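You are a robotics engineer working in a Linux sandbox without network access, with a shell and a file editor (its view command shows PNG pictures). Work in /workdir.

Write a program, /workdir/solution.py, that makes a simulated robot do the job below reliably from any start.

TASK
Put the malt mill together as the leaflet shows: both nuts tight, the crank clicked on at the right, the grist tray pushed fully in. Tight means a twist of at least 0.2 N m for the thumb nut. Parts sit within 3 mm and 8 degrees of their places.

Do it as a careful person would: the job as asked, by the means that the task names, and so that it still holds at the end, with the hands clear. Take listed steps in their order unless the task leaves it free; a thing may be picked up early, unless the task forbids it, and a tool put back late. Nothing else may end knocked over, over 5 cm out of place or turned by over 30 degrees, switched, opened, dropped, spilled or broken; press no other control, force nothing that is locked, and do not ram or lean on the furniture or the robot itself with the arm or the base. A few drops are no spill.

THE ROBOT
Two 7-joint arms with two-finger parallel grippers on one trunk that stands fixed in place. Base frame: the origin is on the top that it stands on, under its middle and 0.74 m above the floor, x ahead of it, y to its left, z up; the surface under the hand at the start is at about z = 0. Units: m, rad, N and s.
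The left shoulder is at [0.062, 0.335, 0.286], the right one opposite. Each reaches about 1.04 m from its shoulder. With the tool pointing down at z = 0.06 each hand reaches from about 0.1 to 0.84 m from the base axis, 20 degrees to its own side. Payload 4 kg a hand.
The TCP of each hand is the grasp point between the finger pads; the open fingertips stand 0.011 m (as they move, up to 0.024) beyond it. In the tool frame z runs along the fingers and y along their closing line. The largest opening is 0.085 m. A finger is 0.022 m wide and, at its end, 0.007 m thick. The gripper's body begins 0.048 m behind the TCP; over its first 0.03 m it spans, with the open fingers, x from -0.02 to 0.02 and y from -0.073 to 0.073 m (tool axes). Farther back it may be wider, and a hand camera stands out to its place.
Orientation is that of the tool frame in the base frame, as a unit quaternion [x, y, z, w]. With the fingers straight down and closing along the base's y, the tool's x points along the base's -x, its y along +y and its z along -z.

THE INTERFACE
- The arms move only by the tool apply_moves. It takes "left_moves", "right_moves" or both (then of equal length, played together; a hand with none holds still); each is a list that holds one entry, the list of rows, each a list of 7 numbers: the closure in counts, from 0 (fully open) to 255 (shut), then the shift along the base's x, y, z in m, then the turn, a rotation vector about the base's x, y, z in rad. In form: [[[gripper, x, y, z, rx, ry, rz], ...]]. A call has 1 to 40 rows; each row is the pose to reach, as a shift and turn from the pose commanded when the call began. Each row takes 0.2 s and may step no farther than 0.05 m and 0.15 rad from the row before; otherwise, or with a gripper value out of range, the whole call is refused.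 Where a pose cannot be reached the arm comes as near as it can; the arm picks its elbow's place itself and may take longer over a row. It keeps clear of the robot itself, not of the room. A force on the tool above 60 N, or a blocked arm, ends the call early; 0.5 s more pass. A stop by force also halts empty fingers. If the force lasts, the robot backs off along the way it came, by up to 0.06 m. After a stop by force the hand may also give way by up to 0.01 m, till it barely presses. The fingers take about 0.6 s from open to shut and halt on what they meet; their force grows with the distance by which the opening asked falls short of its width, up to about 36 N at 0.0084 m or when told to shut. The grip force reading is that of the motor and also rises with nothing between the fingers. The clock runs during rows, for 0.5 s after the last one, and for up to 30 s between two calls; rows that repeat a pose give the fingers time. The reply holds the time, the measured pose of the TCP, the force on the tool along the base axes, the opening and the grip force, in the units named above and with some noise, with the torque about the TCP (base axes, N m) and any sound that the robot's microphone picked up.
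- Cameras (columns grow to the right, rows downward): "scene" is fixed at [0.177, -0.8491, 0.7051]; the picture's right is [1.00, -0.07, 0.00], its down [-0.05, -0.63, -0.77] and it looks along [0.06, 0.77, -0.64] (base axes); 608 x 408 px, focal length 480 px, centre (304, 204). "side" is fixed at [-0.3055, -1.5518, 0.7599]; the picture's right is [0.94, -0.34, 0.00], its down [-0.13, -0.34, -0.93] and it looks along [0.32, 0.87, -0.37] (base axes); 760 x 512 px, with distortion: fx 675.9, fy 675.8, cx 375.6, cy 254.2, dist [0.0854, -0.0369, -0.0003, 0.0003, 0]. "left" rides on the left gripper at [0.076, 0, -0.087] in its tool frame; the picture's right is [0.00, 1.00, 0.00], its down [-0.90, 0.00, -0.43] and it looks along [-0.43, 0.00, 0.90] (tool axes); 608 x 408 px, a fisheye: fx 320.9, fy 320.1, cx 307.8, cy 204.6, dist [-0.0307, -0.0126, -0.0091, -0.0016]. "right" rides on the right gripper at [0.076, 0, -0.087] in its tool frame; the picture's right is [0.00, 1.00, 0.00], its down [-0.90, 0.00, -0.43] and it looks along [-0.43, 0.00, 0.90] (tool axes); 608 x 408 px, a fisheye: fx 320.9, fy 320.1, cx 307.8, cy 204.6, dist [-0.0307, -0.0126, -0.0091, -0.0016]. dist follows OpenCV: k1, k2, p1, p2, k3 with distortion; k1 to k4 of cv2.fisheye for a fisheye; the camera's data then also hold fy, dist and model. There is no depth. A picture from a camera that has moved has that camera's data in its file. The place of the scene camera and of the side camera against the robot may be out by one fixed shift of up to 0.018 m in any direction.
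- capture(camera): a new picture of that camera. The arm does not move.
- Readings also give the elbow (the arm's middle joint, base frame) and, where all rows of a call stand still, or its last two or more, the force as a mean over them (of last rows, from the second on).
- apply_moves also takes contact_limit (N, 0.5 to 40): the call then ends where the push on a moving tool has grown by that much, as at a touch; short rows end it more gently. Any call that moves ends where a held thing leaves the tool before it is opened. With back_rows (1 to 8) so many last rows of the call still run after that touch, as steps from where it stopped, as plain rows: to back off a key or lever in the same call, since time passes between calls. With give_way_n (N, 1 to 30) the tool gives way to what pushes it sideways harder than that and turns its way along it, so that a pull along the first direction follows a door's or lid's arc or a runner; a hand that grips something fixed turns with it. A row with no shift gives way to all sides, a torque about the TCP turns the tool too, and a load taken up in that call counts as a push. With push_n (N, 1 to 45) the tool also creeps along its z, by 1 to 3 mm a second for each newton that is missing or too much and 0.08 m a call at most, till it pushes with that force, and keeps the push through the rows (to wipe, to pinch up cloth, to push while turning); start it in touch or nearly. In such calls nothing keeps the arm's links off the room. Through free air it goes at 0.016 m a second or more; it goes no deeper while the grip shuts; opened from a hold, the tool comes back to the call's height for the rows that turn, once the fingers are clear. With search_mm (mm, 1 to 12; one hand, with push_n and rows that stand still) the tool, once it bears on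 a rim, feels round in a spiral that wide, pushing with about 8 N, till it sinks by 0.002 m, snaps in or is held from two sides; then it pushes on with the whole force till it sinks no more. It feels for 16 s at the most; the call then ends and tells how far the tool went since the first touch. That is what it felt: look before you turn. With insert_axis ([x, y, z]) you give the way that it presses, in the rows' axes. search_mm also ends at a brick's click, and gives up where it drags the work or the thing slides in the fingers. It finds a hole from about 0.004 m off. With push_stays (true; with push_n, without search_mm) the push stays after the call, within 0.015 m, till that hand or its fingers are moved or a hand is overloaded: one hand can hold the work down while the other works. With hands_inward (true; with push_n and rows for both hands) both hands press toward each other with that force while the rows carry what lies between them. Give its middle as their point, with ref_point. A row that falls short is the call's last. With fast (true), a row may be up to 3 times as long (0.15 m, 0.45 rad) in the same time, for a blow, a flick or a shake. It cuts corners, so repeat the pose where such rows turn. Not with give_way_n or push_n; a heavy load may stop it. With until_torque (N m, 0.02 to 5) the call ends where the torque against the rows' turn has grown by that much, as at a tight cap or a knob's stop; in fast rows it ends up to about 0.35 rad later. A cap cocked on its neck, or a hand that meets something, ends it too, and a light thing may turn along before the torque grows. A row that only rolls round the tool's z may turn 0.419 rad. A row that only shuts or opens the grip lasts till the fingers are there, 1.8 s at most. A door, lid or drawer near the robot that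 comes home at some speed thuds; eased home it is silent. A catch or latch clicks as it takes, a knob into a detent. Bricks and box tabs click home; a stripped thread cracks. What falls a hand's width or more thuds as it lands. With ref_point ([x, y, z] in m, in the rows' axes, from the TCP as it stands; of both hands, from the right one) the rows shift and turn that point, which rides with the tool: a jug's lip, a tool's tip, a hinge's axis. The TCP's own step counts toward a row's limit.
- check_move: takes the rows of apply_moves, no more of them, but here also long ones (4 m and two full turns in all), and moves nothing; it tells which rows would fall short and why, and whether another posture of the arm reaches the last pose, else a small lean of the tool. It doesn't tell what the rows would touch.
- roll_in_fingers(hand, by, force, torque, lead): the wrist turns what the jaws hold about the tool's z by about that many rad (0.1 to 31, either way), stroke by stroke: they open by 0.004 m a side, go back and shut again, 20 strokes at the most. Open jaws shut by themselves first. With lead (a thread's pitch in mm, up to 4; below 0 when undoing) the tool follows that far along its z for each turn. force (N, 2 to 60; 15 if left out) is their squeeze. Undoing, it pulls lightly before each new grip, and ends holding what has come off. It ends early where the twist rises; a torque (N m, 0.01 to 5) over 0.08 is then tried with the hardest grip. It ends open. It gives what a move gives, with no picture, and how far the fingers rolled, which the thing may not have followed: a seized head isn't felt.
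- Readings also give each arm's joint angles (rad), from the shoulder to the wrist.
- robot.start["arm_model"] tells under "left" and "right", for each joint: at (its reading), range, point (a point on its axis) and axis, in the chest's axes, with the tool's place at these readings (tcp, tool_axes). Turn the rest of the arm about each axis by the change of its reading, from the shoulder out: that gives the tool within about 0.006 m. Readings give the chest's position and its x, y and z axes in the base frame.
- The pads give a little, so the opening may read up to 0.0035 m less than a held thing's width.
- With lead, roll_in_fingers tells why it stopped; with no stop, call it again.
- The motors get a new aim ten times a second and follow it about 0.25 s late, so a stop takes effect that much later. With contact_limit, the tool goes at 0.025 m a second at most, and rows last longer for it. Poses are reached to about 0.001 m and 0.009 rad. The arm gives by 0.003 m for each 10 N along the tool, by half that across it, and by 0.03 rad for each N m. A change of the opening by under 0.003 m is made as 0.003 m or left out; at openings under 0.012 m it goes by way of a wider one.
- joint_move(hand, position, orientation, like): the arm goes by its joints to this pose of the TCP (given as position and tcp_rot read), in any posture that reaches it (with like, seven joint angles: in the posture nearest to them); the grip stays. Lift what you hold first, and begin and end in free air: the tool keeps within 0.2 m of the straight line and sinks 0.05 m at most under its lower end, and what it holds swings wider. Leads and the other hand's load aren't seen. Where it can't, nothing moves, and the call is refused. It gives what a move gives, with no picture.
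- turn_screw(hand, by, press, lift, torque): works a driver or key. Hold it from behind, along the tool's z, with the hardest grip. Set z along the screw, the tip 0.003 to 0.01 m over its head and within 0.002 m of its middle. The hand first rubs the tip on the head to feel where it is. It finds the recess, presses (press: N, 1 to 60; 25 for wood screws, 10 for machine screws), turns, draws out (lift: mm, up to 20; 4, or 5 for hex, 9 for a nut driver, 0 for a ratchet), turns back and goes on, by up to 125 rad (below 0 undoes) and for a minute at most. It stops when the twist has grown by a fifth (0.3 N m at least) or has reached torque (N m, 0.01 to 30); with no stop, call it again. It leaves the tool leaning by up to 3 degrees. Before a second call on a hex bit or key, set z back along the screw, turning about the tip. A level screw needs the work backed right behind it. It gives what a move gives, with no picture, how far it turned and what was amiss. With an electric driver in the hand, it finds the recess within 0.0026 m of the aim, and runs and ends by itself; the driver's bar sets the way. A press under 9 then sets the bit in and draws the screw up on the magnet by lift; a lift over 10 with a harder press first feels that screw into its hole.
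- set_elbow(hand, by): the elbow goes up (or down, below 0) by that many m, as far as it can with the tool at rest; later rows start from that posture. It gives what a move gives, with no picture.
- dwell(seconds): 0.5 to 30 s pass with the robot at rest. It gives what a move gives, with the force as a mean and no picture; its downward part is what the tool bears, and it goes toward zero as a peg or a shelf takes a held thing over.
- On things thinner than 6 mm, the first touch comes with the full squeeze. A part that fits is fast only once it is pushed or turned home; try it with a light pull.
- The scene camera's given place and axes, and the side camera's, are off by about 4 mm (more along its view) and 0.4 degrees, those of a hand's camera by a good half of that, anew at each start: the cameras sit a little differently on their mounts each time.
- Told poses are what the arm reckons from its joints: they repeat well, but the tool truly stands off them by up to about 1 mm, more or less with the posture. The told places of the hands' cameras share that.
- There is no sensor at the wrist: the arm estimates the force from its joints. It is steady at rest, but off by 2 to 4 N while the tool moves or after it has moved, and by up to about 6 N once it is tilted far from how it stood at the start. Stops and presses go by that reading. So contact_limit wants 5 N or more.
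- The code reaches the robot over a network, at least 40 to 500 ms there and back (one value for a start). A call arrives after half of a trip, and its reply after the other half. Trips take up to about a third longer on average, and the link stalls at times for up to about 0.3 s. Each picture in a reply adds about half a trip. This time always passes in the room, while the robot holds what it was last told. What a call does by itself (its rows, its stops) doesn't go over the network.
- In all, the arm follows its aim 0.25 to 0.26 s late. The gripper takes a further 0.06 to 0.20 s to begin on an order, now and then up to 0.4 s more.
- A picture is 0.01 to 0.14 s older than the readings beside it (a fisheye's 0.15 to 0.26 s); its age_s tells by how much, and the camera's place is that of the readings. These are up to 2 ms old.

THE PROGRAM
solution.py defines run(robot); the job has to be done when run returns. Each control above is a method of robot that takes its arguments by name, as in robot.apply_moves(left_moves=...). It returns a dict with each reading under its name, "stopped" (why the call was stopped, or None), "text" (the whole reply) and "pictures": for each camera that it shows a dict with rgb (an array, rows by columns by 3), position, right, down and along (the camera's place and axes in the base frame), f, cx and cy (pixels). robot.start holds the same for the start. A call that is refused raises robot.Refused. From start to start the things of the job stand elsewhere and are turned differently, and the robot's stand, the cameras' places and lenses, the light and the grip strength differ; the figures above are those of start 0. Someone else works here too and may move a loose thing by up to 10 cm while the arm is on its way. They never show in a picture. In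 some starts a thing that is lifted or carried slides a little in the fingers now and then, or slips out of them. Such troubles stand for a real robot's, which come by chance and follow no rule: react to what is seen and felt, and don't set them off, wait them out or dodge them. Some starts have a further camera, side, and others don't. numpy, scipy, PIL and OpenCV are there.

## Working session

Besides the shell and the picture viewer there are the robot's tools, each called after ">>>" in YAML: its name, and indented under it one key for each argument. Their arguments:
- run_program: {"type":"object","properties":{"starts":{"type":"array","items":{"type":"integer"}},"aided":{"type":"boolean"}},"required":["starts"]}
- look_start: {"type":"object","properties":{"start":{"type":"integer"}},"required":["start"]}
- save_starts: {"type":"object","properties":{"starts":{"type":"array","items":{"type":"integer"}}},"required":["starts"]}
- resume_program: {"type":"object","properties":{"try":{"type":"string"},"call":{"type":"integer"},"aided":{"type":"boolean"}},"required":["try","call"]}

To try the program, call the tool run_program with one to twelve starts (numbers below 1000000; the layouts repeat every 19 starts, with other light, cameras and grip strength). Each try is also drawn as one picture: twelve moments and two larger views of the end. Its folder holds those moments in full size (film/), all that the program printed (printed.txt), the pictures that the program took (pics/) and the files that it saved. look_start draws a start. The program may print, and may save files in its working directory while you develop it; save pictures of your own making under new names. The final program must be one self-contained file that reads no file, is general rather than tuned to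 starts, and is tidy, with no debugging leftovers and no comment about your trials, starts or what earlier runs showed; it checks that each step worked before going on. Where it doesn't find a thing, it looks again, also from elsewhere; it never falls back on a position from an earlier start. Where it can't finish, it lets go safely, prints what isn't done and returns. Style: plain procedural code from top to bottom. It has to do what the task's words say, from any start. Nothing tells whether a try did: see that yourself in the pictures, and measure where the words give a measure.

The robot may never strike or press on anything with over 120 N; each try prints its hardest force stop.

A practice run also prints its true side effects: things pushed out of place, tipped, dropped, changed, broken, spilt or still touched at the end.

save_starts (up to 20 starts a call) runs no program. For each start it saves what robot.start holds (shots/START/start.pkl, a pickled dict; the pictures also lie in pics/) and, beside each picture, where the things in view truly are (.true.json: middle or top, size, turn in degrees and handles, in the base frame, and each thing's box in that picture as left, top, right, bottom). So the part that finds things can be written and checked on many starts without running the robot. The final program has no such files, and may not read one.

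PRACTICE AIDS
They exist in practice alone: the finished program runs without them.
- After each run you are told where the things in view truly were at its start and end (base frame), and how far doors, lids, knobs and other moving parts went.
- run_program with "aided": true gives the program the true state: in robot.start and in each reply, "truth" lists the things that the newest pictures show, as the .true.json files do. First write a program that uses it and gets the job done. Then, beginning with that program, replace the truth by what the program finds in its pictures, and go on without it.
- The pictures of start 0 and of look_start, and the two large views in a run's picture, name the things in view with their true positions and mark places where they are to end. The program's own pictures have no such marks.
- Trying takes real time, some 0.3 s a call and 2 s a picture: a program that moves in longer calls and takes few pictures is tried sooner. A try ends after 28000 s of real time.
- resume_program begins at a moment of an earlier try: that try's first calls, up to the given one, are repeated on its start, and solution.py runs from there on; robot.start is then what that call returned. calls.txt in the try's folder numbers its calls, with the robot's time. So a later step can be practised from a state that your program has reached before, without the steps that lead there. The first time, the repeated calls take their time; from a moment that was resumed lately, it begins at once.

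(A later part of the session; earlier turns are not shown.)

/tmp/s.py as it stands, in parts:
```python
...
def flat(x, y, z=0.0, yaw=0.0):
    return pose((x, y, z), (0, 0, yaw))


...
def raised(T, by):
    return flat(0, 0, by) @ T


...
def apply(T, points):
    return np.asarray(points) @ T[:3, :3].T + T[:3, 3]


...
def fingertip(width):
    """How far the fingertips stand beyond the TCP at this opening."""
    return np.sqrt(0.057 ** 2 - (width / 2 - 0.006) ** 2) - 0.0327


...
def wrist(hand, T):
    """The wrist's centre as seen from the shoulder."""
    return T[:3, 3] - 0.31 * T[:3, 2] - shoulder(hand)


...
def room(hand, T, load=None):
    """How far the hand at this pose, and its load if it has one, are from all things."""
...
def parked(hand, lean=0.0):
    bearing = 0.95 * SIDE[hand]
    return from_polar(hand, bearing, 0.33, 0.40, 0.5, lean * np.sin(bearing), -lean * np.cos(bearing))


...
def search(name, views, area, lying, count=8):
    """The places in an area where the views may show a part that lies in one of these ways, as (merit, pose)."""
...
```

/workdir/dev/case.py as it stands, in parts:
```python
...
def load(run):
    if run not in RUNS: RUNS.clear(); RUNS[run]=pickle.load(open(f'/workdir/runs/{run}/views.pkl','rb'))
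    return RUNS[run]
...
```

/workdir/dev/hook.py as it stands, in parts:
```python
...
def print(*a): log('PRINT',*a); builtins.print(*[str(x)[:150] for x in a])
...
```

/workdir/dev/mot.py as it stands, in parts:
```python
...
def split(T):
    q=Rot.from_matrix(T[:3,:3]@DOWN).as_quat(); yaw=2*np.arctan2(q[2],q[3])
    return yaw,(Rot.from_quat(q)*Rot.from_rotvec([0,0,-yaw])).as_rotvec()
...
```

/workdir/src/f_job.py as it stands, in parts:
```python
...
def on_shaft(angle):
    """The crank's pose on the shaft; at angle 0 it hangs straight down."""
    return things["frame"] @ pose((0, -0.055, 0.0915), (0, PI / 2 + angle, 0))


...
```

>>> run_program:
  starts: [187,188,189,190,191,192,193,194,195,196,198,217]

```text
start 187: the program ran to its end; ended at 1035 s after 464 calls; force stops 0; side effects: none; picture: runs/039_start187/film.png
truly, at the start (base frame, m): fluted roller middle [0.446, -0.291, 0.023], turned 180.0 degrees; crush plate middle [0.265, -0.16, 0.032], turned -90.0 degrees; bearing cap middle [0.484, 0.178, 0.006], turned 84.0 degrees; bearing cap middle [0.231, -0.085, 0.006], turned 4.0 degrees; hopper middle [0.339, 0.288, 0.042], turned -4.0 degrees; finger guard middle [0.203, 0.104, 0.014], turned -7.0 degrees; grist tray middle [0.203, -0.382, 0.02], turned -85.0 degrees; thumb nut middle [0.277, 0.022, 0.007], turned -57.0 degrees; thumb nut middle [0.302, -0.037, 0.007], turned 0.0 degrees; crank middle [0.297, -0.273, 0.011], turned 5.0 degrees; leaflet middle [0.591, -0.118, 0.133], turned -87.0 degrees; drilled pipe middle [0.392, -0.494, 0.017], turned -90.0 degrees; drilled pipe middle [0.392, -0.544, 0.017], turned -90.0 degrees; stop end middle [0.27, -0.495, 0.019], turned -90.0 degrees
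truly, at the end (base frame, m): fluted roller middle [0.397, -0.04, 0.092], turned 180.0 degrees; crush plate middle [0.418, -0.031, 0.096], turned -90.0 degrees; bearing cap middle [0.397, -0.07, 0.104], turned 90.0 degrees; bearing cap middle [0.397, 0.01, 0.104], turned 90.0 degrees; hopper middle [0.418, -0.03, 0.152], turned -90.0 degrees; finger guard middle [0.419, -0.03, 0.188], turned 90.0 degrees; grist tray middle [0.385, -0.031, 0.024], turned -90.0 degrees; thumb nut middle [0.376, -0.07, 0.117], turned 118.0 degrees; thumb nut middle [0.376, 0.01, 0.117], turned -97.0 degrees; crank middle [0.396, -0.117, 0.062], turned 180.0 degrees; stop end middle [0.27, -0.595, 0.019], turned -90.0 degrees; stop end middle [0.27, -0.545, 0.019], turned -90.0 degrees; stop end middle [0.27, -0.495, 0.019], turned -90.0 degrees; drilled pipe middle [0.392, -0.594, 0.017], turned -90.0 degrees; drilled pipe middle [0.392, -0.544, 0.017], turned -90.0 degrees; drilled pipe middle [0.392, -0.494, 0.017], turned -90.0 degrees
roller: it slipped out of the fingers
hopper: it slipped out of the fingers
The mill is put together.

start 188: the program ran to its end; ended at 967 s after 415 calls; force stops 0; side effects: none; picture: runs/039_start188/film.png
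truly, at the start (base frame, m): fluted roller middle [0.446, -0.291, 0.023], turned 180.0 degrees; crush plate middle [0.265, -0.16, 0.032], turned -90.0 degrees; bearing cap middle [0.258, 0.04, 0.006], turned -18.0 degrees; bearing cap middle [0.412, -0.168, 0.006], turned -8.0 degrees; hopper middle [0.515, 0.263, 0.042], turned 129.0 degrees; finger guard middle [0.178, 0.164, 0.014], turned 160.0 degrees; grist tray middle [0.273, -0.396, 0.02], turned 127.0 degrees; thumb nut middle [0.224, -0.025, 0.007], turned -38.0 degrees; thumb nut middle [0.357, 0.074, 0.007], turned 9.0 degrees; crank middle [0.182, -0.23, 0.011], turned 34.0 degrees; leaflet middle [0.612, -0.043, 0.133], turned -90.0 degrees; drilled pipe middle [0.392, -0.494, 0.017], turned -90.0 degrees; drilled pipe middle [0.392, -0.544, 0.017], turned -90.0 degrees; stop end middle [0.27, -0.495, 0.019], turned -90.0 degrees
truly, at the end (base frame, m): fluted roller middle [0.397, -0.04, 0.092], turned 180.0 degrees; crush plate middle [0.418, -0.03, 0.096], turned -90.0 degrees; bearing cap middle [0.397, 0.009, 0.104], turned 90.0 degrees; bearing cap middle [0.397, -0.07, 0.104], turned -90.0 degrees; hopper middle [0.418, -0.03, 0.152], turned -90.0 degrees; finger guard middle [0.418, -0.03, 0.188], turned 90.0 degrees; grist tray middle [0.385, -0.031, 0.024], turned -90.0 degrees; thumb nut middle [0.376, -0.07, 0.117], turned -93.0 degrees; thumb nut middle [0.376, 0.01, 0.117], turned -35.0 degrees; crank middle [0.395, -0.117, 0.062], turned 180.0 degrees; stop end middle [0.27, -0.595, 0.019], turned -90.0 degrees; stop end middle [0.27, -0.545, 0.019], turned -90.0 degrees; stop end middle [0.27, -0.495, 0.019], turned -90.0 degrees; drilled pipe middle [0.392, -0.594, 0.017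], turned -90.0 degrees; drilled pipe middle [0.392, -0.544, 0.017], turned -90.0 degrees; drilled pipe middle [0.392, -0.494, 0.017], turned -90.0 degrees
nut 2: it slipped out of the fingers
The mill is put together.

start 189: the program ran to its end; ended at 1000 s after 412 calls; force stops 0; side effects: none; picture: runs/039_start189/film.png
truly, at the start (base frame, m): fluted roller middle [0.396, -0.341, 0.023], turned 180.0 degrees; crush plate middle [0.215, -0.21, 0.032], turned -90.0 degrees; bearing cap middle [0.17, -0.116, 0.006], turned -74.0 degrees; bearing cap middle [0.353, -0.21, 0.006], turned -14.0 degrees; hopper middle [0.474, 0.253, 0.042], turned 120.0 degrees; finger guard middle [0.296, 0.112, 0.014], turned 102.0 degrees; grist tray middle [0.339, -0.451, 0.02], turned -88.0 degrees; thumb nut middle [0.229, -0.035, 0.007], turned -178.0 degrees; thumb nut middle [0.201, 0.061, 0.007], turned -169.0 degrees; crank middle [0.25, -0.32, 0.011], turned 9.0 degrees; leaflet middle [0.571, -0.103, 0.133], turned -91.0 degrees; drilled pipe middle [0.342, -0.544, 0.017], turned -90.0 degrees; drilled pipe middle [0.342, -0.594, 0.017], turned -90.0 degrees; drilled pipe middle [0.342, -0.644, 0.017], turned -90.0 degrees; stop end middle [0.22, -0.545, 0.019], turned -90.0 degrees; stop end middle [0.22, -0.595, 0.019], turned -90.0 degrees
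truly, at the end (base frame, m): fluted roller middle [0.347, -0.091, 0.092], turned 180.0 degrees; crush plate middle [0.368, -0.08, 0.096], turned -90.0 degrees; bearing cap middle [0.347, -0.12, 0.104], turned -90.0 degrees; bearing cap middle [0.347, -0.04, 0.104], turned -90.0 degrees; hopper middle [0.367, -0.08, 0.152], turned -90.0 degrees; finger guard middle [0.368, -0.08, 0.188], turned 90.0 degrees; grist tray middle [0.335, -0.079, 0.024], turned -90.0 degrees; thumb nut middle [0.326, -0.04, 0.117], turned 134.0 degrees; thumb nut middle [0.326, -0.12, 0.117], turned 143.0 degrees; crank middle [0.347, -0.167, 0.062], turned 1.0 degrees; stop end middle [0.22, -0.595, 0.019], turned -90.0 degrees; stop end middle [0.22, -0.645, 0.019], turned -90.0 degrees; stop end middle [0.22, -0.545, 0.019], turned -90.0 degrees; drilled pipe middle [0.342, -0.594, 0.017], turned -90.0 degrees; drilled pipe middle [0.342, -0.644, 0.017], turned -90.0 degrees; drilled pipe middle [0.342, -0.544, 0.017], turned -90.0 degrees
The mill is put together.

start 190: the program ran to its end; ended at 990 s after 390 calls; force stops 0; side effects: none; picture: runs/039_start190/film.png
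truly, at the start (base frame, m): fluted roller middle [0.446, -0.291, 0.023], turned 180.0 degrees; crush plate middle [0.265, -0.16, 0.032], turned -90.0 degrees; bearing cap middle [0.197, -0.031, 0.006], turned -168.0 degrees; bearing cap middle [0.251, 0.018, 0.006], turned 22.0 degrees; hopper middle [0.47, 0.31, 0.042], turned 47.0 degrees; finger guard middle [0.159, 0.21, 0.014], turned -167.0 degrees; grist tray middle [0.298, -0.414, 0.02], turned -94.0 degrees; thumb nut middle [0.271, 0.09, 0.007], turned 48.0 degrees; thumb nut middle [0.381, 0.106, 0.007], turned 142.0 degrees; crank middle [0.431, -0.155, 0.011], turned 18.0 degrees; drilled pipe middle [0.392, -0.494, 0.017], turned -90.0 degrees; drilled pipe middle [0.392, -0.544, 0.017], turned -90.0 degrees; leaflet middle [0.593, 0.008, 0.133], turned -89.0 degrees; drilled pipe middle [0.392, -0.594, 0.017], turned -90.0 degrees; stop end middle [0.27, -0.495, 0.019], turned -90.0 degrees; stop end middle [0.27, -0.545, 0.019], turned -90.0 degrees
truly, at the end (base frame, m): fluted roller middle [0.397, -0.04, 0.092], turned 180.0 degrees; crush plate middle [0.418, -0.03, 0.096], turned -90.0 degrees; bearing cap middle [0.397, -0.07, 0.104], turned -90.0 degrees; bearing cap middle [0.397, 0.01, 0.104], turned 90.0 degrees; hopper middle [0.418, -0.03, 0.152], turned -90.0 degrees; finger guard middle [0.418, -0.03, 0.188], turned 90.0 degrees; grist tray middle [0.385, -0.031, 0.024], turned -90.0 degrees; thumb nut middle [0.376, 0.01, 0.117], turned 3.0 degrees; thumb nut middle [0.376, -0.07, 0.117], turned 97.0 degrees; crank middle [0.396, -0.117, 0.062], turned 180.0 degrees; stop end middle [0.27, -0.595, 0.019], turned -90.0 degrees; stop end middle [0.27, -0.545, 0.019], turned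 -90.0 degrees; stop end middle [0.27, -0.495, 0.019], turned -90.0 degrees; drilled pipe middle [0.392, -0.594, 0.017], turned -90.0 degrees; drilled pipe middle [0.392, -0.544, 0.017], turned -90.0 degrees; drilled pipe middle [0.392, -0.494, 0.017], turned -90.0 degrees
The mill is put together.

start 191: the program ran to its end; ended at 1289 s after 593 calls; force stops 0; side effects: none; picture: runs/039_start191/film.png
truly, at the start (base frame, m): fluted roller middle [0.446, -0.191, 0.023], turned 180.0 degrees; crush plate middle [0.265, -0.06, 0.032], turned -90.0 degrees; bearing cap middle [0.196, -0.03, 0.006], turned 91.0 degrees; bearing cap middle [0.374, 0.226, 0.006], turned -82.0 degrees; hopper middle [0.357, 0.406, 0.042], turned -50.0 degrees; finger guard middle [0.083, 0.179, 0.014], turned 36.0 degrees; grist tray middle [0.375, -0.203, 0.02], turned 5.0 degrees; thumb nut middle [0.311, 0.236, 0.007], turned 88.0 degrees; thumb nut middle [0.266, 0.05, 0.007], turned 137.0 degrees; crank middle [0.243, -0.161, 0.011], turned 9.0 degrees; leaflet middle [0.602, 0.117, 0.133], turned -96.0 degrees; drilled pipe middle [0.392, -0.394, 0.017], turned -90.0 degrees
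truly, at the end (base frame, m): fluted roller middle [0.397, 0.06, 0.092], turned 180.0 degrees; crush plate middle [0.418, 0.069, 0.096], turned 90.0 degrees; bearing cap middle [0.397, 0.029, 0.104], turned 90.0 degrees; bearing cap middle [0.397, 0.11, 0.104], turned 90.0 degrees; hopper middle [0.419, 0.07, 0.152], turned 90.0 degrees; finger guard middle [0.418, 0.07, 0.188], turned -90.0 degrees; grist tray middle [0.385, 0.071, 0.024], turned -92.0 degrees; thumb nut middle [0.376, 0.11, 0.117], turned 13.0 degrees; thumb nut middle [0.376, 0.03, 0.117], turned 93.0 degrees; crank middle [0.397, -0.017, 0.062], turned 179.0 degrees; stop end middle [0.27, -0.495, 0.019], turned -90.0 degrees; stop end middle [0.27, -0.445, 0.019], turned -90.0 degrees; drilled pipe middle [0.392, -0.494, 0.017], turned -90.0 degrees; four-way tee middle [0.431, -0.67, 0.022], turned -90.0 degrees; stop end middle [0.27, -0.395, 0.019], turned -90.0 degrees; drilled pipe middle [0.392, -0.444, 0.017], turned -90.0 degrees
cap 1: it slipped out of the fingers
cap 2: it slipped out of the fingers
nut 1: it slipped out of the fingers
tray: it slipped out of the fingers
The mill is put together.

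start 192: the program ran to its end; ended at 1044 s after 512 calls; force stops 0; side effects: none; picture: runs/039_start192/film.png
truly, at the start (base frame, m): fluted roller middle [0.446, -0.241, 0.023], turned 180.0 degrees; crush plate middle [0.265, -0.11, 0.032], turned -90.0 degrees; bearing cap middle [0.201, 0.318, 0.006], turned -90.0 degrees; bearing cap middle [0.246, -0.013, 0.006], turned 35.0 degrees; hopper middle [0.558, 0.267, 0.042], turned -107.0 degrees; finger guard middle [0.401, 0.287, 0.014], turned -4.0 degrees; grist tray middle [0.275, -0.331, 0.02], turned -65.0 degrees; thumb nut middle [0.31, 0.153, 0.007], turned 130.0 degrees; thumb nut middle [0.455, 0.136, 0.007], turned -57.0 degrees; crank middle [0.36, -0.165, 0.011], turned -15.0 degrees; leaflet middle [0.626, -0.048, 0.133], turned -93.0 degrees
truly, at the end (base frame, m): fluted roller middle [0.397, 0.01, 0.092], turned -180.0 degrees; crush plate middle [0.418, 0.02, 0.096], turned -90.0 degrees; bearing cap middle [0.397, 0.06, 0.104], turned -90.0 degrees; bearing cap middle [0.397, -0.02, 0.104], turned -90.0 degrees; hopper middle [0.418, 0.021, 0.152], turned 91.0 degrees; finger guard middle [0.418, 0.02, 0.188], turned -89.0 degrees; grist tray middle [0.385, 0.02, 0.024], turned -90.0 degrees; thumb nut middle [0.376, 0.06, 0.117], turned 93.0 degrees; thumb nut middle [0.376, -0.02, 0.117], turned 118.0 degrees; crank middle [0.399, -0.067, 0.062], turned 0.0 degrees; stop end middle [0.27, -0.545, 0.019], turned -90.0 degrees; stop end middle [0.27, -0.495, 0.019], turned -90.0 degrees; drilled pipe middle [0.392, -0.544, 0.017], turned -90.0 degrees; stop end middle [0.27, -0.445, 0.019], turned -90.0 degrees; drilled pipe middle [0.392, -0.494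, 0.017], turned -90.0 degrees; drilled pipe middle [0.392, -0.444, 0.017], turned -90.0 degrees
nut 1: it slipped out of the fingers
tray: it stopped short
tray: it stopped short
tray: it stopped short
tray: it stopped short
The mill is put together.

start 193: the program ran to its end; ended at 808 s after 385 calls; force stops 0; side effects: none; picture: runs/039_start193/film.png
truly, at the start (base frame, m): fluted roller middle [0.446, -0.191, 0.023], turned 180.0 degrees; crush plate middle [0.265, -0.06, 0.032], turned -90.0 degrees; bearing cap middle [0.238, 0.262, 0.006], turned 134.0 degrees; bearing cap middle [0.37, 0.183, 0.006], turned -63.0 degrees; hopper middle [0.154, 0.153, 0.042], turned 96.0 degrees; finger guard middle [0.343, 0.421, 0.014], turned -50.0 degrees; grist tray middle [0.359, -0.278, 0.02], turned 9.0 degrees; thumb nut middle [0.454, 0.288, 0.007], turned 103.0 degrees; thumb nut middle [0.395, 0.26, 0.007], turned 33.0 degrees; crank middle [0.183, -0.058, 0.011], turned -34.0 degrees; leaflet middle [0.601, 0.015, 0.133], turned -91.0 degrees
truly, at the end (base frame, m): fluted roller middle [0.397, 0.06, 0.092], turned 180.0 degrees; crush plate middle [0.418, 0.07, 0.096], turned 90.0 degrees; bearing cap middle [0.397, 0.11, 0.104], turned 90.0 degrees; bearing cap middle [0.397, 0.03, 0.104], turned 90.0 degrees; hopper middle [0.418, 0.07, 0.152], turned 90.0 degrees; finger guard middle [0.418, 0.07, 0.188], turned -90.0 degrees; grist tray middle [0.385, 0.071, 0.024], turned -91.0 degrees; thumb nut middle [0.376, 0.03, 0.117], turned 54.0 degrees; thumb nut middle [0.376, 0.11, 0.117], turned -14.0 degrees; crank middle [0.396, -0.017, 0.062], turned 180.0 degrees; stop end middle [0.27, -0.495, 0.019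], turned -90.0 degrees; stop end middle [0.27, -0.445, 0.019], turned -90.0 degrees; drilled pipe middle [0.392, -0.494, 0.017], turned -90.0 degrees; four-way tee middle [0.431, -0.67, 0.022], turned -90.0 degrees; stop end middle [0.27, -0.395, 0.019], turned -90.0 degrees; drilled pipe middle [0.392, -0.444, 0.017], turned -90.0 degrees
The mill is put together.

start 194: the program ran to its end; ended at 810 s after 377 calls; force stops 0; side effects: none; picture: runs/039_start194/film.png
truly, at the start (base frame, m): fluted roller middle [0.446, -0.191, 0.023], turned 180.0 degrees; crush plate middle [0.265, -0.06, 0.032], turned -90.0 degrees; bearing cap middle [0.558, 0.366, 0.006], turned -8.0 degrees; bearing cap middle [0.36, -0.038, 0.006], turned 75.0 degrees; hopper middle [0.309, 0.163, 0.042], turned -170.0 degrees; finger guard middle [0.186, 0.432, 0.014], turned -76.0 degrees; grist tray middle [0.119, -0.121, 0.02], turned -175.0 degrees; thumb nut middle [0.215, 0.259, 0.007], turned -90.0 degrees; thumb nut middle [0.157, 0.159, 0.007], turned -87.0 degrees; crank middle [0.34, -0.164, 0.011], turned -22.0 degrees; leaflet middle [0.628, -0.009, 0.133], turned -88.0 degrees; drilled pipe middle [0.392, -0.394, 0.017], turned -90.0 degrees
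truly, at the end (base frame, m): fluted roller middle [0.397, 0.06, 0.092], turned 180.0 degrees; crush plate middle [0.418, 0.07, 0.096], turned 90.0 degrees; bearing cap middle [0.397, 0.029, 0.104], turned 90.0 degrees; bearing cap middle [0.397, 0.11, 0.104], turned 90.0 degrees; hopper middle [0.418, 0.07, 0.152], turned -90.0 degrees; finger guard middle [0.418, 0.071, 0.188], turned -90.0 degrees; grist tray middle [0.386, 0.07, 0.024], turned -90.0 degrees; thumb nut middle [0.376, 0.11, 0.117], turned -137.0 degrees; thumb nut middle [0.376, 0.03, 0.117], turned -133.0 degrees; crank middle [0.397, -0.017, 0.062], turned 180.0 degrees; stop end middle [0.27, -0.495, 0.019], turned -90.0 degrees; stop end middle [0.27, -0.445, 0.019], turned -90.0 degrees; drilled pipe middle [0.392, -0.494, 0.017], turned -90.0 degrees; four-way tee middle [0.431, -0.67, 0.022], turned -90.0 degrees; stop end middle [0.27, -0.395, 0.019], turned -90.0 degrees; drilled pipe middle [0.392, -0.444, 0.017], turned -90.0 degrees
The mill is put together.

start 195: the program ran to its end; ended at 1140 s after 522 calls; force stops 0; side effects: none; picture: runs/039_start195/film.png
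truly, at the start (base frame, m): fluted roller middle [0.446, -0.191, 0.023], turned 180.0 degrees; crush plate middle [0.265, -0.06, 0.032], turned -90.0 degrees; bearing cap middle [0.252, 0.063, 0.006], turned -64.0 degrees; bearing cap middle [0.309, 0.143, 0.006], turned 145.0 degrees; hopper middle [0.424, 0.394, 0.042], turned 118.0 degrees; finger guard middle [0.189, 0.316, 0.014], turned -46.0 degrees; grist tray middle [0.251, -0.206, 0.02], turned 106.0 degrees; thumb nut middle [0.303, 0.245, 0.007], turned 168.0 degrees; thumb nut middle [0.454, 0.174, 0.007], turned 70.0 degrees; crank middle [0.396, -0.046, 0.011], turned 8.0 degrees; leaflet middle [0.614, 0.127, 0.133], turned -90.0 degrees; drilled pipe middle [0.392, -0.394, 0.017], turned -90.0 degrees; stop end middle [0.27, -0.395, 0.019], turned -90.0 degrees; drilled pipe middle [0.392, -0.444, 0.017], turned -90.0 degrees
truly, at the end (base frame, m): fluted roller middle [0.397, 0.06, 0.092], turned 180.0 degrees; crush plate middle [0.418, 0.07, 0.096], turned 90.0 degrees; bearing cap middle [0.397, 0.11, 0.104], turned 90.0 degrees; bearing cap middle [0.397, 0.03, 0.104], turned 90.0 degrees; hopper middle [0.418, 0.07, 0.152], turned -90.0 degrees; finger guard middle [0.418, 0.07, 0.188], turned -90.0 degrees; grist tray middle [0.385, 0.069, 0.024], turned -90.0 degrees; thumb nut middle [0.376, 0.11, 0.117], turned -167.0 degrees; thumb nut middle [0.376, 0.03, 0.117], turned 4.0 degrees; crank middle [0.396, -0.017, 0.062], turned 180.0 degrees; stop end middle [0.27, -0.495, 0.019], turned -90.0 degrees; stop end middle [0.27, -0.445, 0.019], turned -90.0 degrees; drilled pipe middle [0.392, -0.494, 0.017], turned -90.0 degrees; four-way tee middle [0.431, -0.67, 0.022], turned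 -90.0 degrees; stop end middle [0.27, -0.395, 0.019], turned -90.0 degrees; drilled pipe middle [0.392, -0.444, 0.017], turned -90.0 degrees
nut 1: it slipped out of the fingers
tray: it slipped out of the fingers
tray: it slipped out of the fingers
The mill is put together.

start 196: the program ran to its end; ended at 1020 s after 447 calls; force stops 0; side effects: none; picture: runs/039_start196/film.png
truly, at the start (base frame, m): fluted roller middle [0.446, -0.241, 0.023], turned 180.0 degrees; crush plate middle [0.265, -0.11, 0.032], turned -90.0 degrees; bearing cap middle [0.391, -0.129, 0.006], turned -102.0 degrees; bearing cap middle [0.147, 0.088, 0.006], turned 159.0 degrees; hopper middle [0.41, 0.218, 0.042], turned -73.0 degrees; finger guard middle [0.408, 0.375, 0.014], turned -80.0 degrees; grist tray middle [0.359, -0.335, 0.02], turned -15.0 degrees; thumb nut middle [0.311, 0.152, 0.007], turned -134.0 degrees; thumb nut middle [0.302, 0.07, 0.007], turned 68.0 degrees; crank middle [0.241, -0.231, 0.011], turned 1.0 degrees; leaflet middle [0.626, -0.03, 0.133], turned -93.0 degrees; drilled pipe middle [0.392, -0.444, 0.017], turned -90.0 degrees; stop end middle [0.27, -0.445, 0.019], turned -90.0 degrees; drilled pipe middle [0.392, -0.494, 0.017], turned -90.0 degrees; stop end middle [0.27, -0.495, 0.019], turned -90.0 degrees; drilled pipe middle [0.392, -0.544, 0.017], turned -90.0 degrees
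truly, at the end (base frame, m): fluted roller middle [0.397, 0.01, 0.092], turned 180.0 degrees; crush plate middle [0.418, 0.02, 0.096], turned -90.0 degrees; bearing cap middle [0.397, 0.06, 0.104], turned -90.0 degrees; bearing cap middle [0.397, -0.02, 0.104], turned -90.0 degrees; hopper middle [0.419, 0.02, 0.152], turned 90.0 degrees; finger guard middle [0.418, 0.02, 0.188], turned 90.0 degrees; grist tray middle [0.385, 0.02, 0.024], turned -90.0 degrees; thumb nut middle [0.376, -0.02, 0.117], turned 179.0 degrees; thumb nut middle [0.376, 0.06, 0.117], turned 11.0 degrees; crank middle [0.397, -0.067, 0.062], turned 3.0 degrees; stop end middle [0.27, -0.545, 0.019], turned -90.0 degrees; stop end middle [0.27, -0.495, 0.019], turned -90.0 degrees; drilled pipe middle [0.392, -0.544, 0.017], turned -90.0 degrees; stop end middle [0.27, -0.445, 0.019], turned -90.0 degrees; drilled pipe middle [0.392, -0.494, 0.017], turned -90.0 degrees; drilled pipe middle [0.392, -0.444, 0.017], turned -90.0 degrees
plate: it slipped out of the fingers
hopper: it slipped out of the fingers
The mill is put together.

start 198: the program ran to its end; ended at 724 s after 327 calls; force stops 0; side effects: none; picture: runs/039_start198/film.png
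truly, at the start (base frame, m): fluted roller middle [0.346, -0.241, 0.023], turned 180.0 degrees; crush plate middle [0.165, -0.11, 0.032], turned -90.0 degrees; bearing cap middle [0.131, 0.016, 0.006], turned 71.0 degrees; bearing cap middle [0.263, -0.11, 0.006], turned 95.0 degrees; hopper middle [0.285, 0.32, 0.042], turned -179.0 degrees; finger guard middle [0.315, 0.213, 0.014], turned 175.0 degrees; grist tray middle [0.281, -0.366, 0.02], turned -92.0 degrees; thumb nut middle [0.191, 0.164, 0.007], turned 42.0 degrees; thumb nut middle [0.16, 0.078, 0.007], turned -142.0 degrees; crank middle [0.245, -0.218, 0.011], turned -21.0 degrees; leaflet middle [0.514, 0.001, 0.133], turned -91.0 degrees; drilled pipe middle [0.292, -0.444, 0.017], turned -90.0 degrees
truly, at the end (base frame, m): fluted roller middle [0.297, 0.01, 0.092], turned -180.0 degrees; crush plate middle [0.318, 0.02, 0.096], turned -90.0 degrees; bearing cap middle [0.297, -0.021, 0.104], turned 90.0 degrees; bearing cap middle [0.297, 0.06, 0.104], turned 90.0 degrees; hopper middle [0.319, 0.02, 0.152], turned 90.0 degrees; finger guard middle [0.318, 0.02, 0.188], turned 90.0 degrees; grist tray middle [0.281, -0.366, 0.02], turned -92.0 degrees; thumb nut middle [0.276, -0.02, 0.117], turned -4.0 degrees; thumb nut middle [0.276, 0.06, 0.117], turned 171.0 degrees; crank middle [0.327, -0.067, 0.097], turned 0.0 degrees; drilled pipe middle [0.292, -0.544, 0.017], turned -90.0 degrees; stop end middle [0.17, -0.545, 0.019], turned -90.0 degrees; drilled pipe middle [0.292, -0.494, 0.017], turned -90.0 degrees; stop end middle [0.17, -0.495, 0.019], turned -90.0 degrees; four-way tee middle [0.331, -0.72, 0.022], turned -90.0 degrees; drilled pipe middle [0.292, -0.444, 0.017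], turned -90.0 degrees
crank: the left hand has no clear way
crank: the left hand has no clear way
crank: the left hand has no clear way
crank: the left hand has no clear way
crank: the left hand has no clear way
crank: the left hand has no clear way
crank: the left hand has no clear way
crank: the left hand has no clear way
crank: the left hand has no clear way
crank: the left hand has no clear way
crank: the left hand has no clear way
crank: the left hand has no clear way
crank: the left hand has no clear way
crank: the left hand has no clear way
Not done (the crank could not be put on): crank, tray

start 217: the program ran to its end; ended at 730 s after 326 calls; force stops 0; side effects: none; picture: runs/039_start217/film.png
truly, at the start (base frame, m): fluted roller middle [0.346, -0.241, 0.023], turned 180.0 degrees; crush plate middle [0.165, -0.11, 0.032], turned -90.0 degrees; bearing cap middle [0.131, 0.017, 0.006], turned 71.0 degrees; bearing cap middle [0.263, -0.11, 0.006], turned 95.0 degrees; hopper middle [0.285, 0.32, 0.042], turned -179.0 degrees; finger guard middle [0.315, 0.213, 0.014], turned 175.0 degrees; grist tray middle [0.281, -0.366, 0.02], turned -92.0 degrees; thumb nut middle [0.191, 0.164, 0.007], turned 42.0 degrees; thumb nut middle [0.16, 0.078, 0.007], turned -142.0 degrees; crank middle [0.245, -0.218, 0.011], turned -21.0 degrees; leaflet middle [0.514, 0.001, 0.133], turned -90.0 degrees; drilled pipe middle [0.292, -0.444, 0.017], turned -90.0 degrees
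truly, at the end (base frame, m): fluted roller middle [0.297, 0.01, 0.092], turned -180.0 degrees; crush plate middle [0.318, 0.02, 0.096], turned -90.0 degrees; bearing cap middle [0.297, -0.02, 0.104], turned 90.0 degrees; bearing cap middle [0.297, 0.06, 0.104], turned 90.0 degrees; hopper middle [0.318, 0.021, 0.152], turned 90.0 degrees; finger guard middle [0.318, 0.021, 0.188], turned 90.0 degrees; grist tray middle [0.281, -0.366, 0.02], turned -92.0 degrees; thumb nut middle [0.276, 0.06, 0.117], turned -3.0 degrees; thumb nut middle [0.276, -0.02, 0.117], turned -37.0 degrees; crank middle [0.291, -0.067, 0.062], turned 180.0 degrees; drilled pipe middle [0.292, -0.544, 0.017], turned -90.0 degrees; stop end middle [0.17, -0.545, 0.019], turned -90.0 degrees; drilled pipe middle [0.292, -0.494, 0.017], turned -90.0 degrees; stop end middle [0.17, -0.495, 0.019], turned -90.0 degrees; four-way tee middle [0.332, -0.72, 0.022], turned -90.0 degrees; drilled pipe middle [0.292, -0.444, 0.017], turned -90.0 degrees
crank: the left hand has no clear way
crank: the left hand has no clear way
crank: the left hand has no clear way
crank: the left hand has no clear way
crank: the left hand has no clear way
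crank: the left hand has no clear way
crank: the left hand has no clear way
crank: the left hand has no clear way
crank: the left hand has no clear way
crank: the left hand has no clear way
crank: the left hand has no clear way
crank: the left hand has no clear way
crank: the left hand has no clear way
crank: the left hand has no clear way
Not done (the crank could not be put on): crank, tray
```

```bash
cd /workdir; awk '/persist t[0-9.]* click_on/,0' runs/039_start198/log.txt | cut -c1-220 | head -30; echo; awk '/persist t[0-9.]* slide_in/,0' runs/039_start192/log.txt | cut -c1-220
cat > /tmp/t3.py <<'E'
exec(open('/workdir/dev/load.py').read())
V,S,C=pickle.load(open('/workdir/runs/039_start198/views.pkl','rb'))
k=[k for k,v in S.items() if v[0]=='let_hang'][0]; things.update(S[k][2]); state.update(S[k][3]); state['readings']={'left_width':0.085,'right_width':0.085}
def rh(angle,pitch=0.35): return aim(apply(on_shaft(angle), (0.06, -0.045, 0)), PI / 2, pitch) @ flat(0, 0, 0.005 - fingertip(0.022))
before=flat(0,-0.05,0.02); lookout=raised(before@rh(0,0.55),0.1)
print(lookout[:3,3],room('left',lookout),np.linalg.norm(wrist('left',lookout)))
for z in np.arange(0,0.3,0.03): T=raised(lookout,z); print(round(z,2),room('left',T),np.linalg.norm(wrist('left',T)))
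for T in arc('left',parked('left'),lookout,0.5): print(T[:3,3],round(room('left',T),3),np.linalg.norm(wrist('left',T)).round(3))
E
python /tmp/t3.py
```

```text
persist t670.2 click_on crank
  take t670.2 crank
  choose crank of 6 cpu 3.1 checks 5 ('right', 'lean', 11, 0, 'to', '(296.8,-33.9,91.5)', 11)
  pick t683.2 crank right cost 0.2 w21
    fit crank v[40] b0.48 d(-0.2,0.0,0.0) r(0.0,0.0,-0.0) at(229.0,-177.1,10.9)
    apply t697.4 r p(273.8,-239.7,28.7) F[0.1, 1.3, 1.9] w38.7 q[-0.   0.6 -0.4  2.4  0.3  0.4  0.6] {} 
    width 0.0216 grip 42.0
  bring t700.5 right
    fit crank v[41] m0.44 d(-0.1,0.9,-0.1) r(-0.3,-0.0,-0.1) at(297.8,-65.8,91.7)
    fit frame v[41] b0.00 d(0.0,0.0,0.0) r(0.0,0.0,0.0) at(296.8,21.1,-0.0)
    apply t710.3 r p(356.0,-77.2,121.5) F[0.5, -1.2, 0.4] w21.6 q[ 0.3  0.5 -0.5  2.   0.4  0.8  0.5] {} touch
    apply t712.1 r p(356.5,-75.5,120.9) F[-1.0, -2.9, -0.5] w21.6 q[ 0.3  0.5 -0.5  1.9  0.4  0.8  0.5] {'heard': 'snap'} touch
  release t712.1 right
persist t715.1 let_hang crank
PRINT crank: the left hand has no clear way
  free_hand t724.2
PRINT crank: the left hand has no clear way
  free_hand t724.2
PRINT crank: the left hand has no clear way
  free_hand t724.2
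PRINT crank: the left hand has no clear way
  free_hand t724.2
PRINT crank: the left hand has no clear way
  free_hand t724.2
PRINT crank: the left hand has no clear way
  free_hand t724.2
PRINT crank: the left hand has no clear way
  free_hand t724.2
PRINT crank: the left hand has no clear way
  free_hand t724.2

persist t842.5 slide_in tray
  take t842.5 tray
  choose tray of 1 cpu 2.3 checks 0 None
  choose tray of 288 cpu 2.5 checks 2 ('right', 'lean', 11, 11, 'to', '(232.2,60.0,0.0)', 0)
  pick t842.5 tray right cost 0.3 w58
    fit tray v[59] b0.55 d(-0.9,-0.8,0.0) r(0.0,0.0,-0.1) at(283.8,-326.9,0.0)
    apply t859.8 r p(284.7,-326.3,37.3) F[-0.5, 0.6, 2.0] w76.4 q[ 0.   0.5 -0.1  2.4  0.3  0.4  0.1] {} 
    width 0.0588 grip 27.9
  set_down t863.1 right
  bring t863.1 right
    fit tray v[60] m0.53 d(0.8,0.1,1.2) r(-0.2,-0.8,-0.1) at(232.1,59.6,27.9)
    fit frame v[60] b0.00 d(0.0,0.0,0.0) r(0.0,0.0,0.0) at(398.2,20.0,0.0)
    fit tray v[61] m0.53 d(0.2,0.1,0.4) r(-0.1,0.0,-0.1) at(230.5,60.5,29.3)
    fit frame v[61] b0.00 d(0.0,0.0,0.0) r(0.0,0.0,0.0) at(398.2,20.0,0.0)
    apply t879.2 r p(231.0,59.9,37.5) F[-0.1, 0.8, 2.6] w58.8 q[ 0.9  0.7 -0.2  1.8 -0.   0.7 -1. ] {} touch
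  release t879.2 right
  choose tray of 1 cpu 1.3 checks 2 ('right', 'lean', 0, 0, 'to', '(371.2,20.0,10.0)', 0)
  pick t882.3 tray right cost 0.0 w8
    fit tray v[62] b0.60 d(-0.1,-0.5,0.0) r(0.0,0.0,-0.3) at(232.2,59.5,0.0)
    apply t898.5 r p(173.3,59.9,38.8) F[-0.5, 1.5, 1.3] w27.6 q[ 0.7  0.8 -0.8  2.   0.9  0.8  1. ] {} 
    width 0.008 grip 28.5
  bring t901.4 right
    fit tray v[63] m0.39 d(-2.1,-0.6,1.6) r(-0.4,-0.9,-0.7) at(302.0,21.2,9.9)
    fit frame v[63] b0.00 d(0.0,0.0,0.0) r(0.0,0.0,0.0) at(398.2,20.0,0.0)
    fit tray v[64] m0.43 d(-0.1,-0.0,1.0) r(-0.3,0.0,-0.0) at(297.1,19.4,9.3)
    fit frame v[64] b0.00 d(0.0,0.0,0.0) r(0.0,0.0,0.0) at(398.2,20.0,0.0)
    apply t913.9 r p(308.1,21.3,51.1) F[-2.7, 1.9, 0.5] w8.0 q[ 0.4  0.9 -0.9  1.9  0.9  0.9  1.4] {} 
    apply t915.6 r p(308.2,21.2,42.4) F[-0.9, 1.6, 3.4] w8.0 q[ 0.4  0.9 -0.9  1.9  0.9  0.8  1.4] {} touch
  release t915.6 right
persist t918.7 push_home tray
    apply t926.6 r p(311.7,19.4,38.9) F[-3.8, -0.5, 0.4] w0.0 q[ 0.6  0.8 -0.7  2.   1.1  0.8  1.1] {} touch
  check_seat t928.5 right tray
    fit tray v[65] b0.57 d(-2.6,-0.4,-0.8) r(-0.2,0.2,-1.1) at(396.7,19.6,3.2)
    fit frame v[65] b0.61 d(-1.7,-0.8,-0.2) r(0.0,0.0,-0.1) at(396.5,19.2,-0.2)
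PRINT tray: it stopped short
  free_hand t929.9
    apply t937.6 r p(311.5,19.9,39.2) F[-2.6, -0.7, 1.1] w0.0 q[ 0.6  0.8 -0.7  2.   1.1  0.7  1.1] {} touch
  check_seat t939.5 right tray
    fit tray v[66] b0.58 d(-2.4,-0.0,-0.7) r(-0.2,0.1,-1.1) at(396.8,20.0,3.3)
    fit frame v[66] b0.54 d(-1.7,-0.6,0.1) r(0.0,0.0,-0.1) at(396.5,19.4,0.1)
PRINT tray: it stopped short
  free_hand t940.9
    apply t968.1 r p(311.8,19.8,39.3) F[-3.4, -0.3, -0.3] w0.0 q[ 0.6  0.8 -0.6  2.   1.1  0.7  1.1] {} touch
  check_seat t970.0 right tray
    fit tray v[67] b0.47 d(-1.4,-0.1,-0.1) r(0.0,0.0,-0.7) at(397.8,19.9,3.9)
    fit frame v[67] b0.58 d(-1.8,-0.7,-0.0) r(0.0,0.0,-0.0) at(396.4,19.4,-0.0)
PRINT tray: it stopped short
  free_hand t971.4
    apply t998.4 r p(311.7,20.3,39.5) F[-2.6, 0.8, 0.5] w0.0 q[ 0.6  0.8 -0.6  2.   1.1  0.7  1.1] {} touch
  check_seat t1000.3 right tray
    fit tray v[68] b0.56 d(-2.3,-0.2,-0.7) r(-0.3,0.2,-0.4) at(397.0,19.8,3.3)
    fit frame v[68] b0.57 d(-1.9,-0.7,-0.1) r(0.0,0.0,-0.1) at(396.3,19.3,-0.1)
PRINT tray: it stopped short
  free_hand t1001.7
    apply t1028.1 r p(312.3,19.2,39.0) F[-4.1, -0.1, 1.7] w0.0 q[ 0.6  0.8 -0.7  2.   1.1  0.7  1.1] {} touch
  check_seat t1029.9 right tray
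    fit tray v[69] b0.53 d(-1.1,-0.4,-0.5) r(0.2,0.1,-0.3) at(398.2,19.6,3.5)
    fit frame v[69] b0.56 d(-1.8,-0.9,-0.0) r(0.0,0.0,-0.1) at(396.5,19.1,-0.0)
PRINT The mill is put together.
  free_hand t1031.3
END t 1043.6 real 973 None
[ 0.2969 -0.1388  0.1678] 0.03 0.693405829728134
0.0 0.03 0.693405829728134
0.03 0.03 0.7003387169284094
0.06 0.03 0.7084751175284136
0.09 0.03 0.7177741050531625
0.12 -1.0 0.7281911422235492
0.15 -1.0 0.7396789934429704
0.18 -1.0 0.7521885980715041
0.21 -1.0 0.7656698771642668
0.24 -1.0 0.7800724546634833
0.27 -1.0 0.7953462819757701
[0.2603 0.6037 0.3739] 0.03 0.519
[0.2731 0.6037 0.3698] 0.03 0.519
[0.2915 0.6028 0.364 ] 0.03 0.52
[0.3099 0.6006 0.3583] 0.03 0.521
[0.3283 0.5973 0.3526] 0.03 0.523
[0.3465 0.5927 0.3469] 0.03 0.524
[0.3645 0.5869 0.3413] 0.03 0.526
[0.3823 0.5799 0.3357] 0.03 0.527
[0.3997 0.5716 0.3302] 0.03 0.529
[0.4167 0.5622 0.3247] 0.03 0.532
[0.4331 0.5515 0.3193] 0.03 0.534
[0.449  0.5397 0.314 ] 0.03 0.537
[0.4642 0.5266 0.3087] 0.03 0.539
[0.4787 0.5125 0.3034] 0.024 0.542
[0.4923 0.4972 0.2982] 0.019 0.545
[0.5051 0.4809 0.293 ] 0.014 0.548
[0.5168 0.4636 0.2879] 0.007 0.552
[0.5276 0.4452 0.2828] -0.005 0.555
[0.5372 0.426  0.2778] -0.018 0.559
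[0.5457 0.4058 0.2729] -0.027 0.563
[0.553  0.3849 0.268 ] -0.027 0.567
[0.559  0.3632 0.2631] -0.027 0.571
[0.5636 0.3408 0.2583] -0.027 0.575
[0.5668 0.3179 0.2535] -0.029 0.58
[0.5686 0.2943 0.2488] -0.029 0.584
[0.5689 0.2703 0.2441] -0.028 0.589
[0.5677 0.246  0.2395] -0.027 0.594
[0.5649 0.2213 0.2349] -0.027 0.599
[0.5605 0.1965 0.2304] -0.028 0.604
[0.5545 0.1715 0.2259] -0.031 0.609
[0.5468 0.1464 0.2215] -0.027 0.614
[0.5375 0.1215 0.2171] -0.027 0.62
[0.5265 0.0967 0.2127] -0.026 0.625
[0.5139 0.0722 0.2084] -0.026 0.631
[0.4996 0.048  0.2042] -0.012 0.637
[0.4836 0.0242 0.2   ] 0.003 0.643
[0.4659 0.001  0.1958] 0.015 0.649
[ 0.4467 -0.0215  0.1917] 0.017 0.655
[ 0.4258 -0.0433  0.1876] 0.007 0.661
[ 0.4033 -0.0643  0.1836] 0.012 0.667
[ 0.3793 -0.0844  0.1796] 0.029 0.674
[ 0.3537 -0.1034  0.1757] 0.03 0.68
[ 0.3267 -0.1213  0.1718] 0.03 0.686
[ 0.307  -0.1331  0.1691] 0.03 0.691
[ 0.2969 -0.1388  0.1678] 0.03 0.693
```

```bash
cd /workdir; cat > /tmp/t4.py <<'E'
import re,glob,numpy as np
out=[]
for f in sorted(glob.glob('runs/03[1269]_start*/log.txt')):
    s=open(f).read()
    if 'push_home tray' not in s: continue
    b=s.split('push_home tray',1)[1]
    p=re.search(r'apply t\S+ (\w) p\(([-\d.]+)',b); fr=re.search(r'fit frame v\S+ b[\d.]+ d\(([-\d.]+)\S+ r\S+ at\(([-\d.]+)',b)
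    noted=float(fr[2])-float(fr[1]); end=noted-79.5-np.sin(0.2)*(np.sqrt(57**2-36)-32.7)
    out.append((end-float(p[2]),float(fr[1])))
o=np.array(out); print(len(o)); print(np.sort(o[:,0]).round(1)); print(np.sort(o.sum(1)).round(1))
E
python /tmp/t4.py; grep -n "" runs/039_start198/calls.txt | sed -n '305,327p'; grep -n "" runs/039_start217/calls.txt | sed -n '308,326p'; grep "persist" runs/039_start217/log.txt | tail -2
```

```text
45
[-0.8 -0.8 -0.7 -0.7 -0.7 -0.5 -0.5 -0.5 -0.4 -0.4 -0.4 -0.4 -0.4 -0.1
 -0.1 -0.1  0.   0.   0.1  0.2  0.2  0.2  0.3  0.3  0.3  0.3  0.4  0.4
  0.5  0.5  0.7  0.7  0.7  0.8  0.8  0.8  0.8  0.9  1.   1.   1.1  1.1
  1.3  1.4  2.2]
[-1.1 -0.9 -0.9 -0.7 -0.7 -0.7 -0.5 -0.3 -0.3 -0.3 -0.2 -0.1 -0.1  0.1
  0.1  0.1  0.2  0.2  0.3  0.4  0.5  0.5  0.5  0.5  0.6  0.6  0.7  0.7
  0.8  0.9  0.9  0.9  1.   1.   1.   1.1  1.1  1.1  1.1  1.2  1.3  1.3
  1.3  1.4  1.6]
305:305 684.7 s check_move
306:306 685.2 s check_move
307:307 685.7 s check_move
308:308 691.1 s apply_moves
309:309 691.3 s capture
310:310 692.8 s apply_moves
311:311 694.5 s apply_moves
312:312 697.4 s apply_moves
313:313 698.8 s apply_moves
314:314 700.5 s apply_moves
315:315 703.6 s apply_moves
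316:316 703.8 s capture
317:317 705.3 s apply_moves
318:318 706.4 s apply_moves
319:319 707.6 s apply_moves
320:320 710.3 s apply_moves
321:321 712.1 s apply_moves
322:322 713.2 s apply_moves
323:323 715.1 s apply_moves
324:324 720.7 s apply_moves
325:325 721.9 s apply_moves
326:326 723.1 s joint_move
327:327 724.2 s apply_moves
308:308 682.5 s apply_moves
309:309 684.1 s apply_moves
310:310 687.0 s apply_moves
311:311 688.2 s apply_moves
312:312 689.9 s apply_moves
313:313 692.9 s apply_moves
314:314 693.0 s capture
315:315 694.3 s apply_moves
316:316 695.4 s apply_moves
317:317 696.4 s apply_moves
318:318 699.0 s apply_moves
319:319 716.3 s apply_moves
320:320 718.0 s apply_moves
321:321 719.1 s apply_moves
322:322 720.9 s apply_moves
323:323 726.5 s apply_moves
324:324 727.6 s apply_moves
325:325 728.7 s joint_move
326:326 729.8 s apply_moves
persist t662.4 click_on crank
persist t720.9 let_hang crank
```

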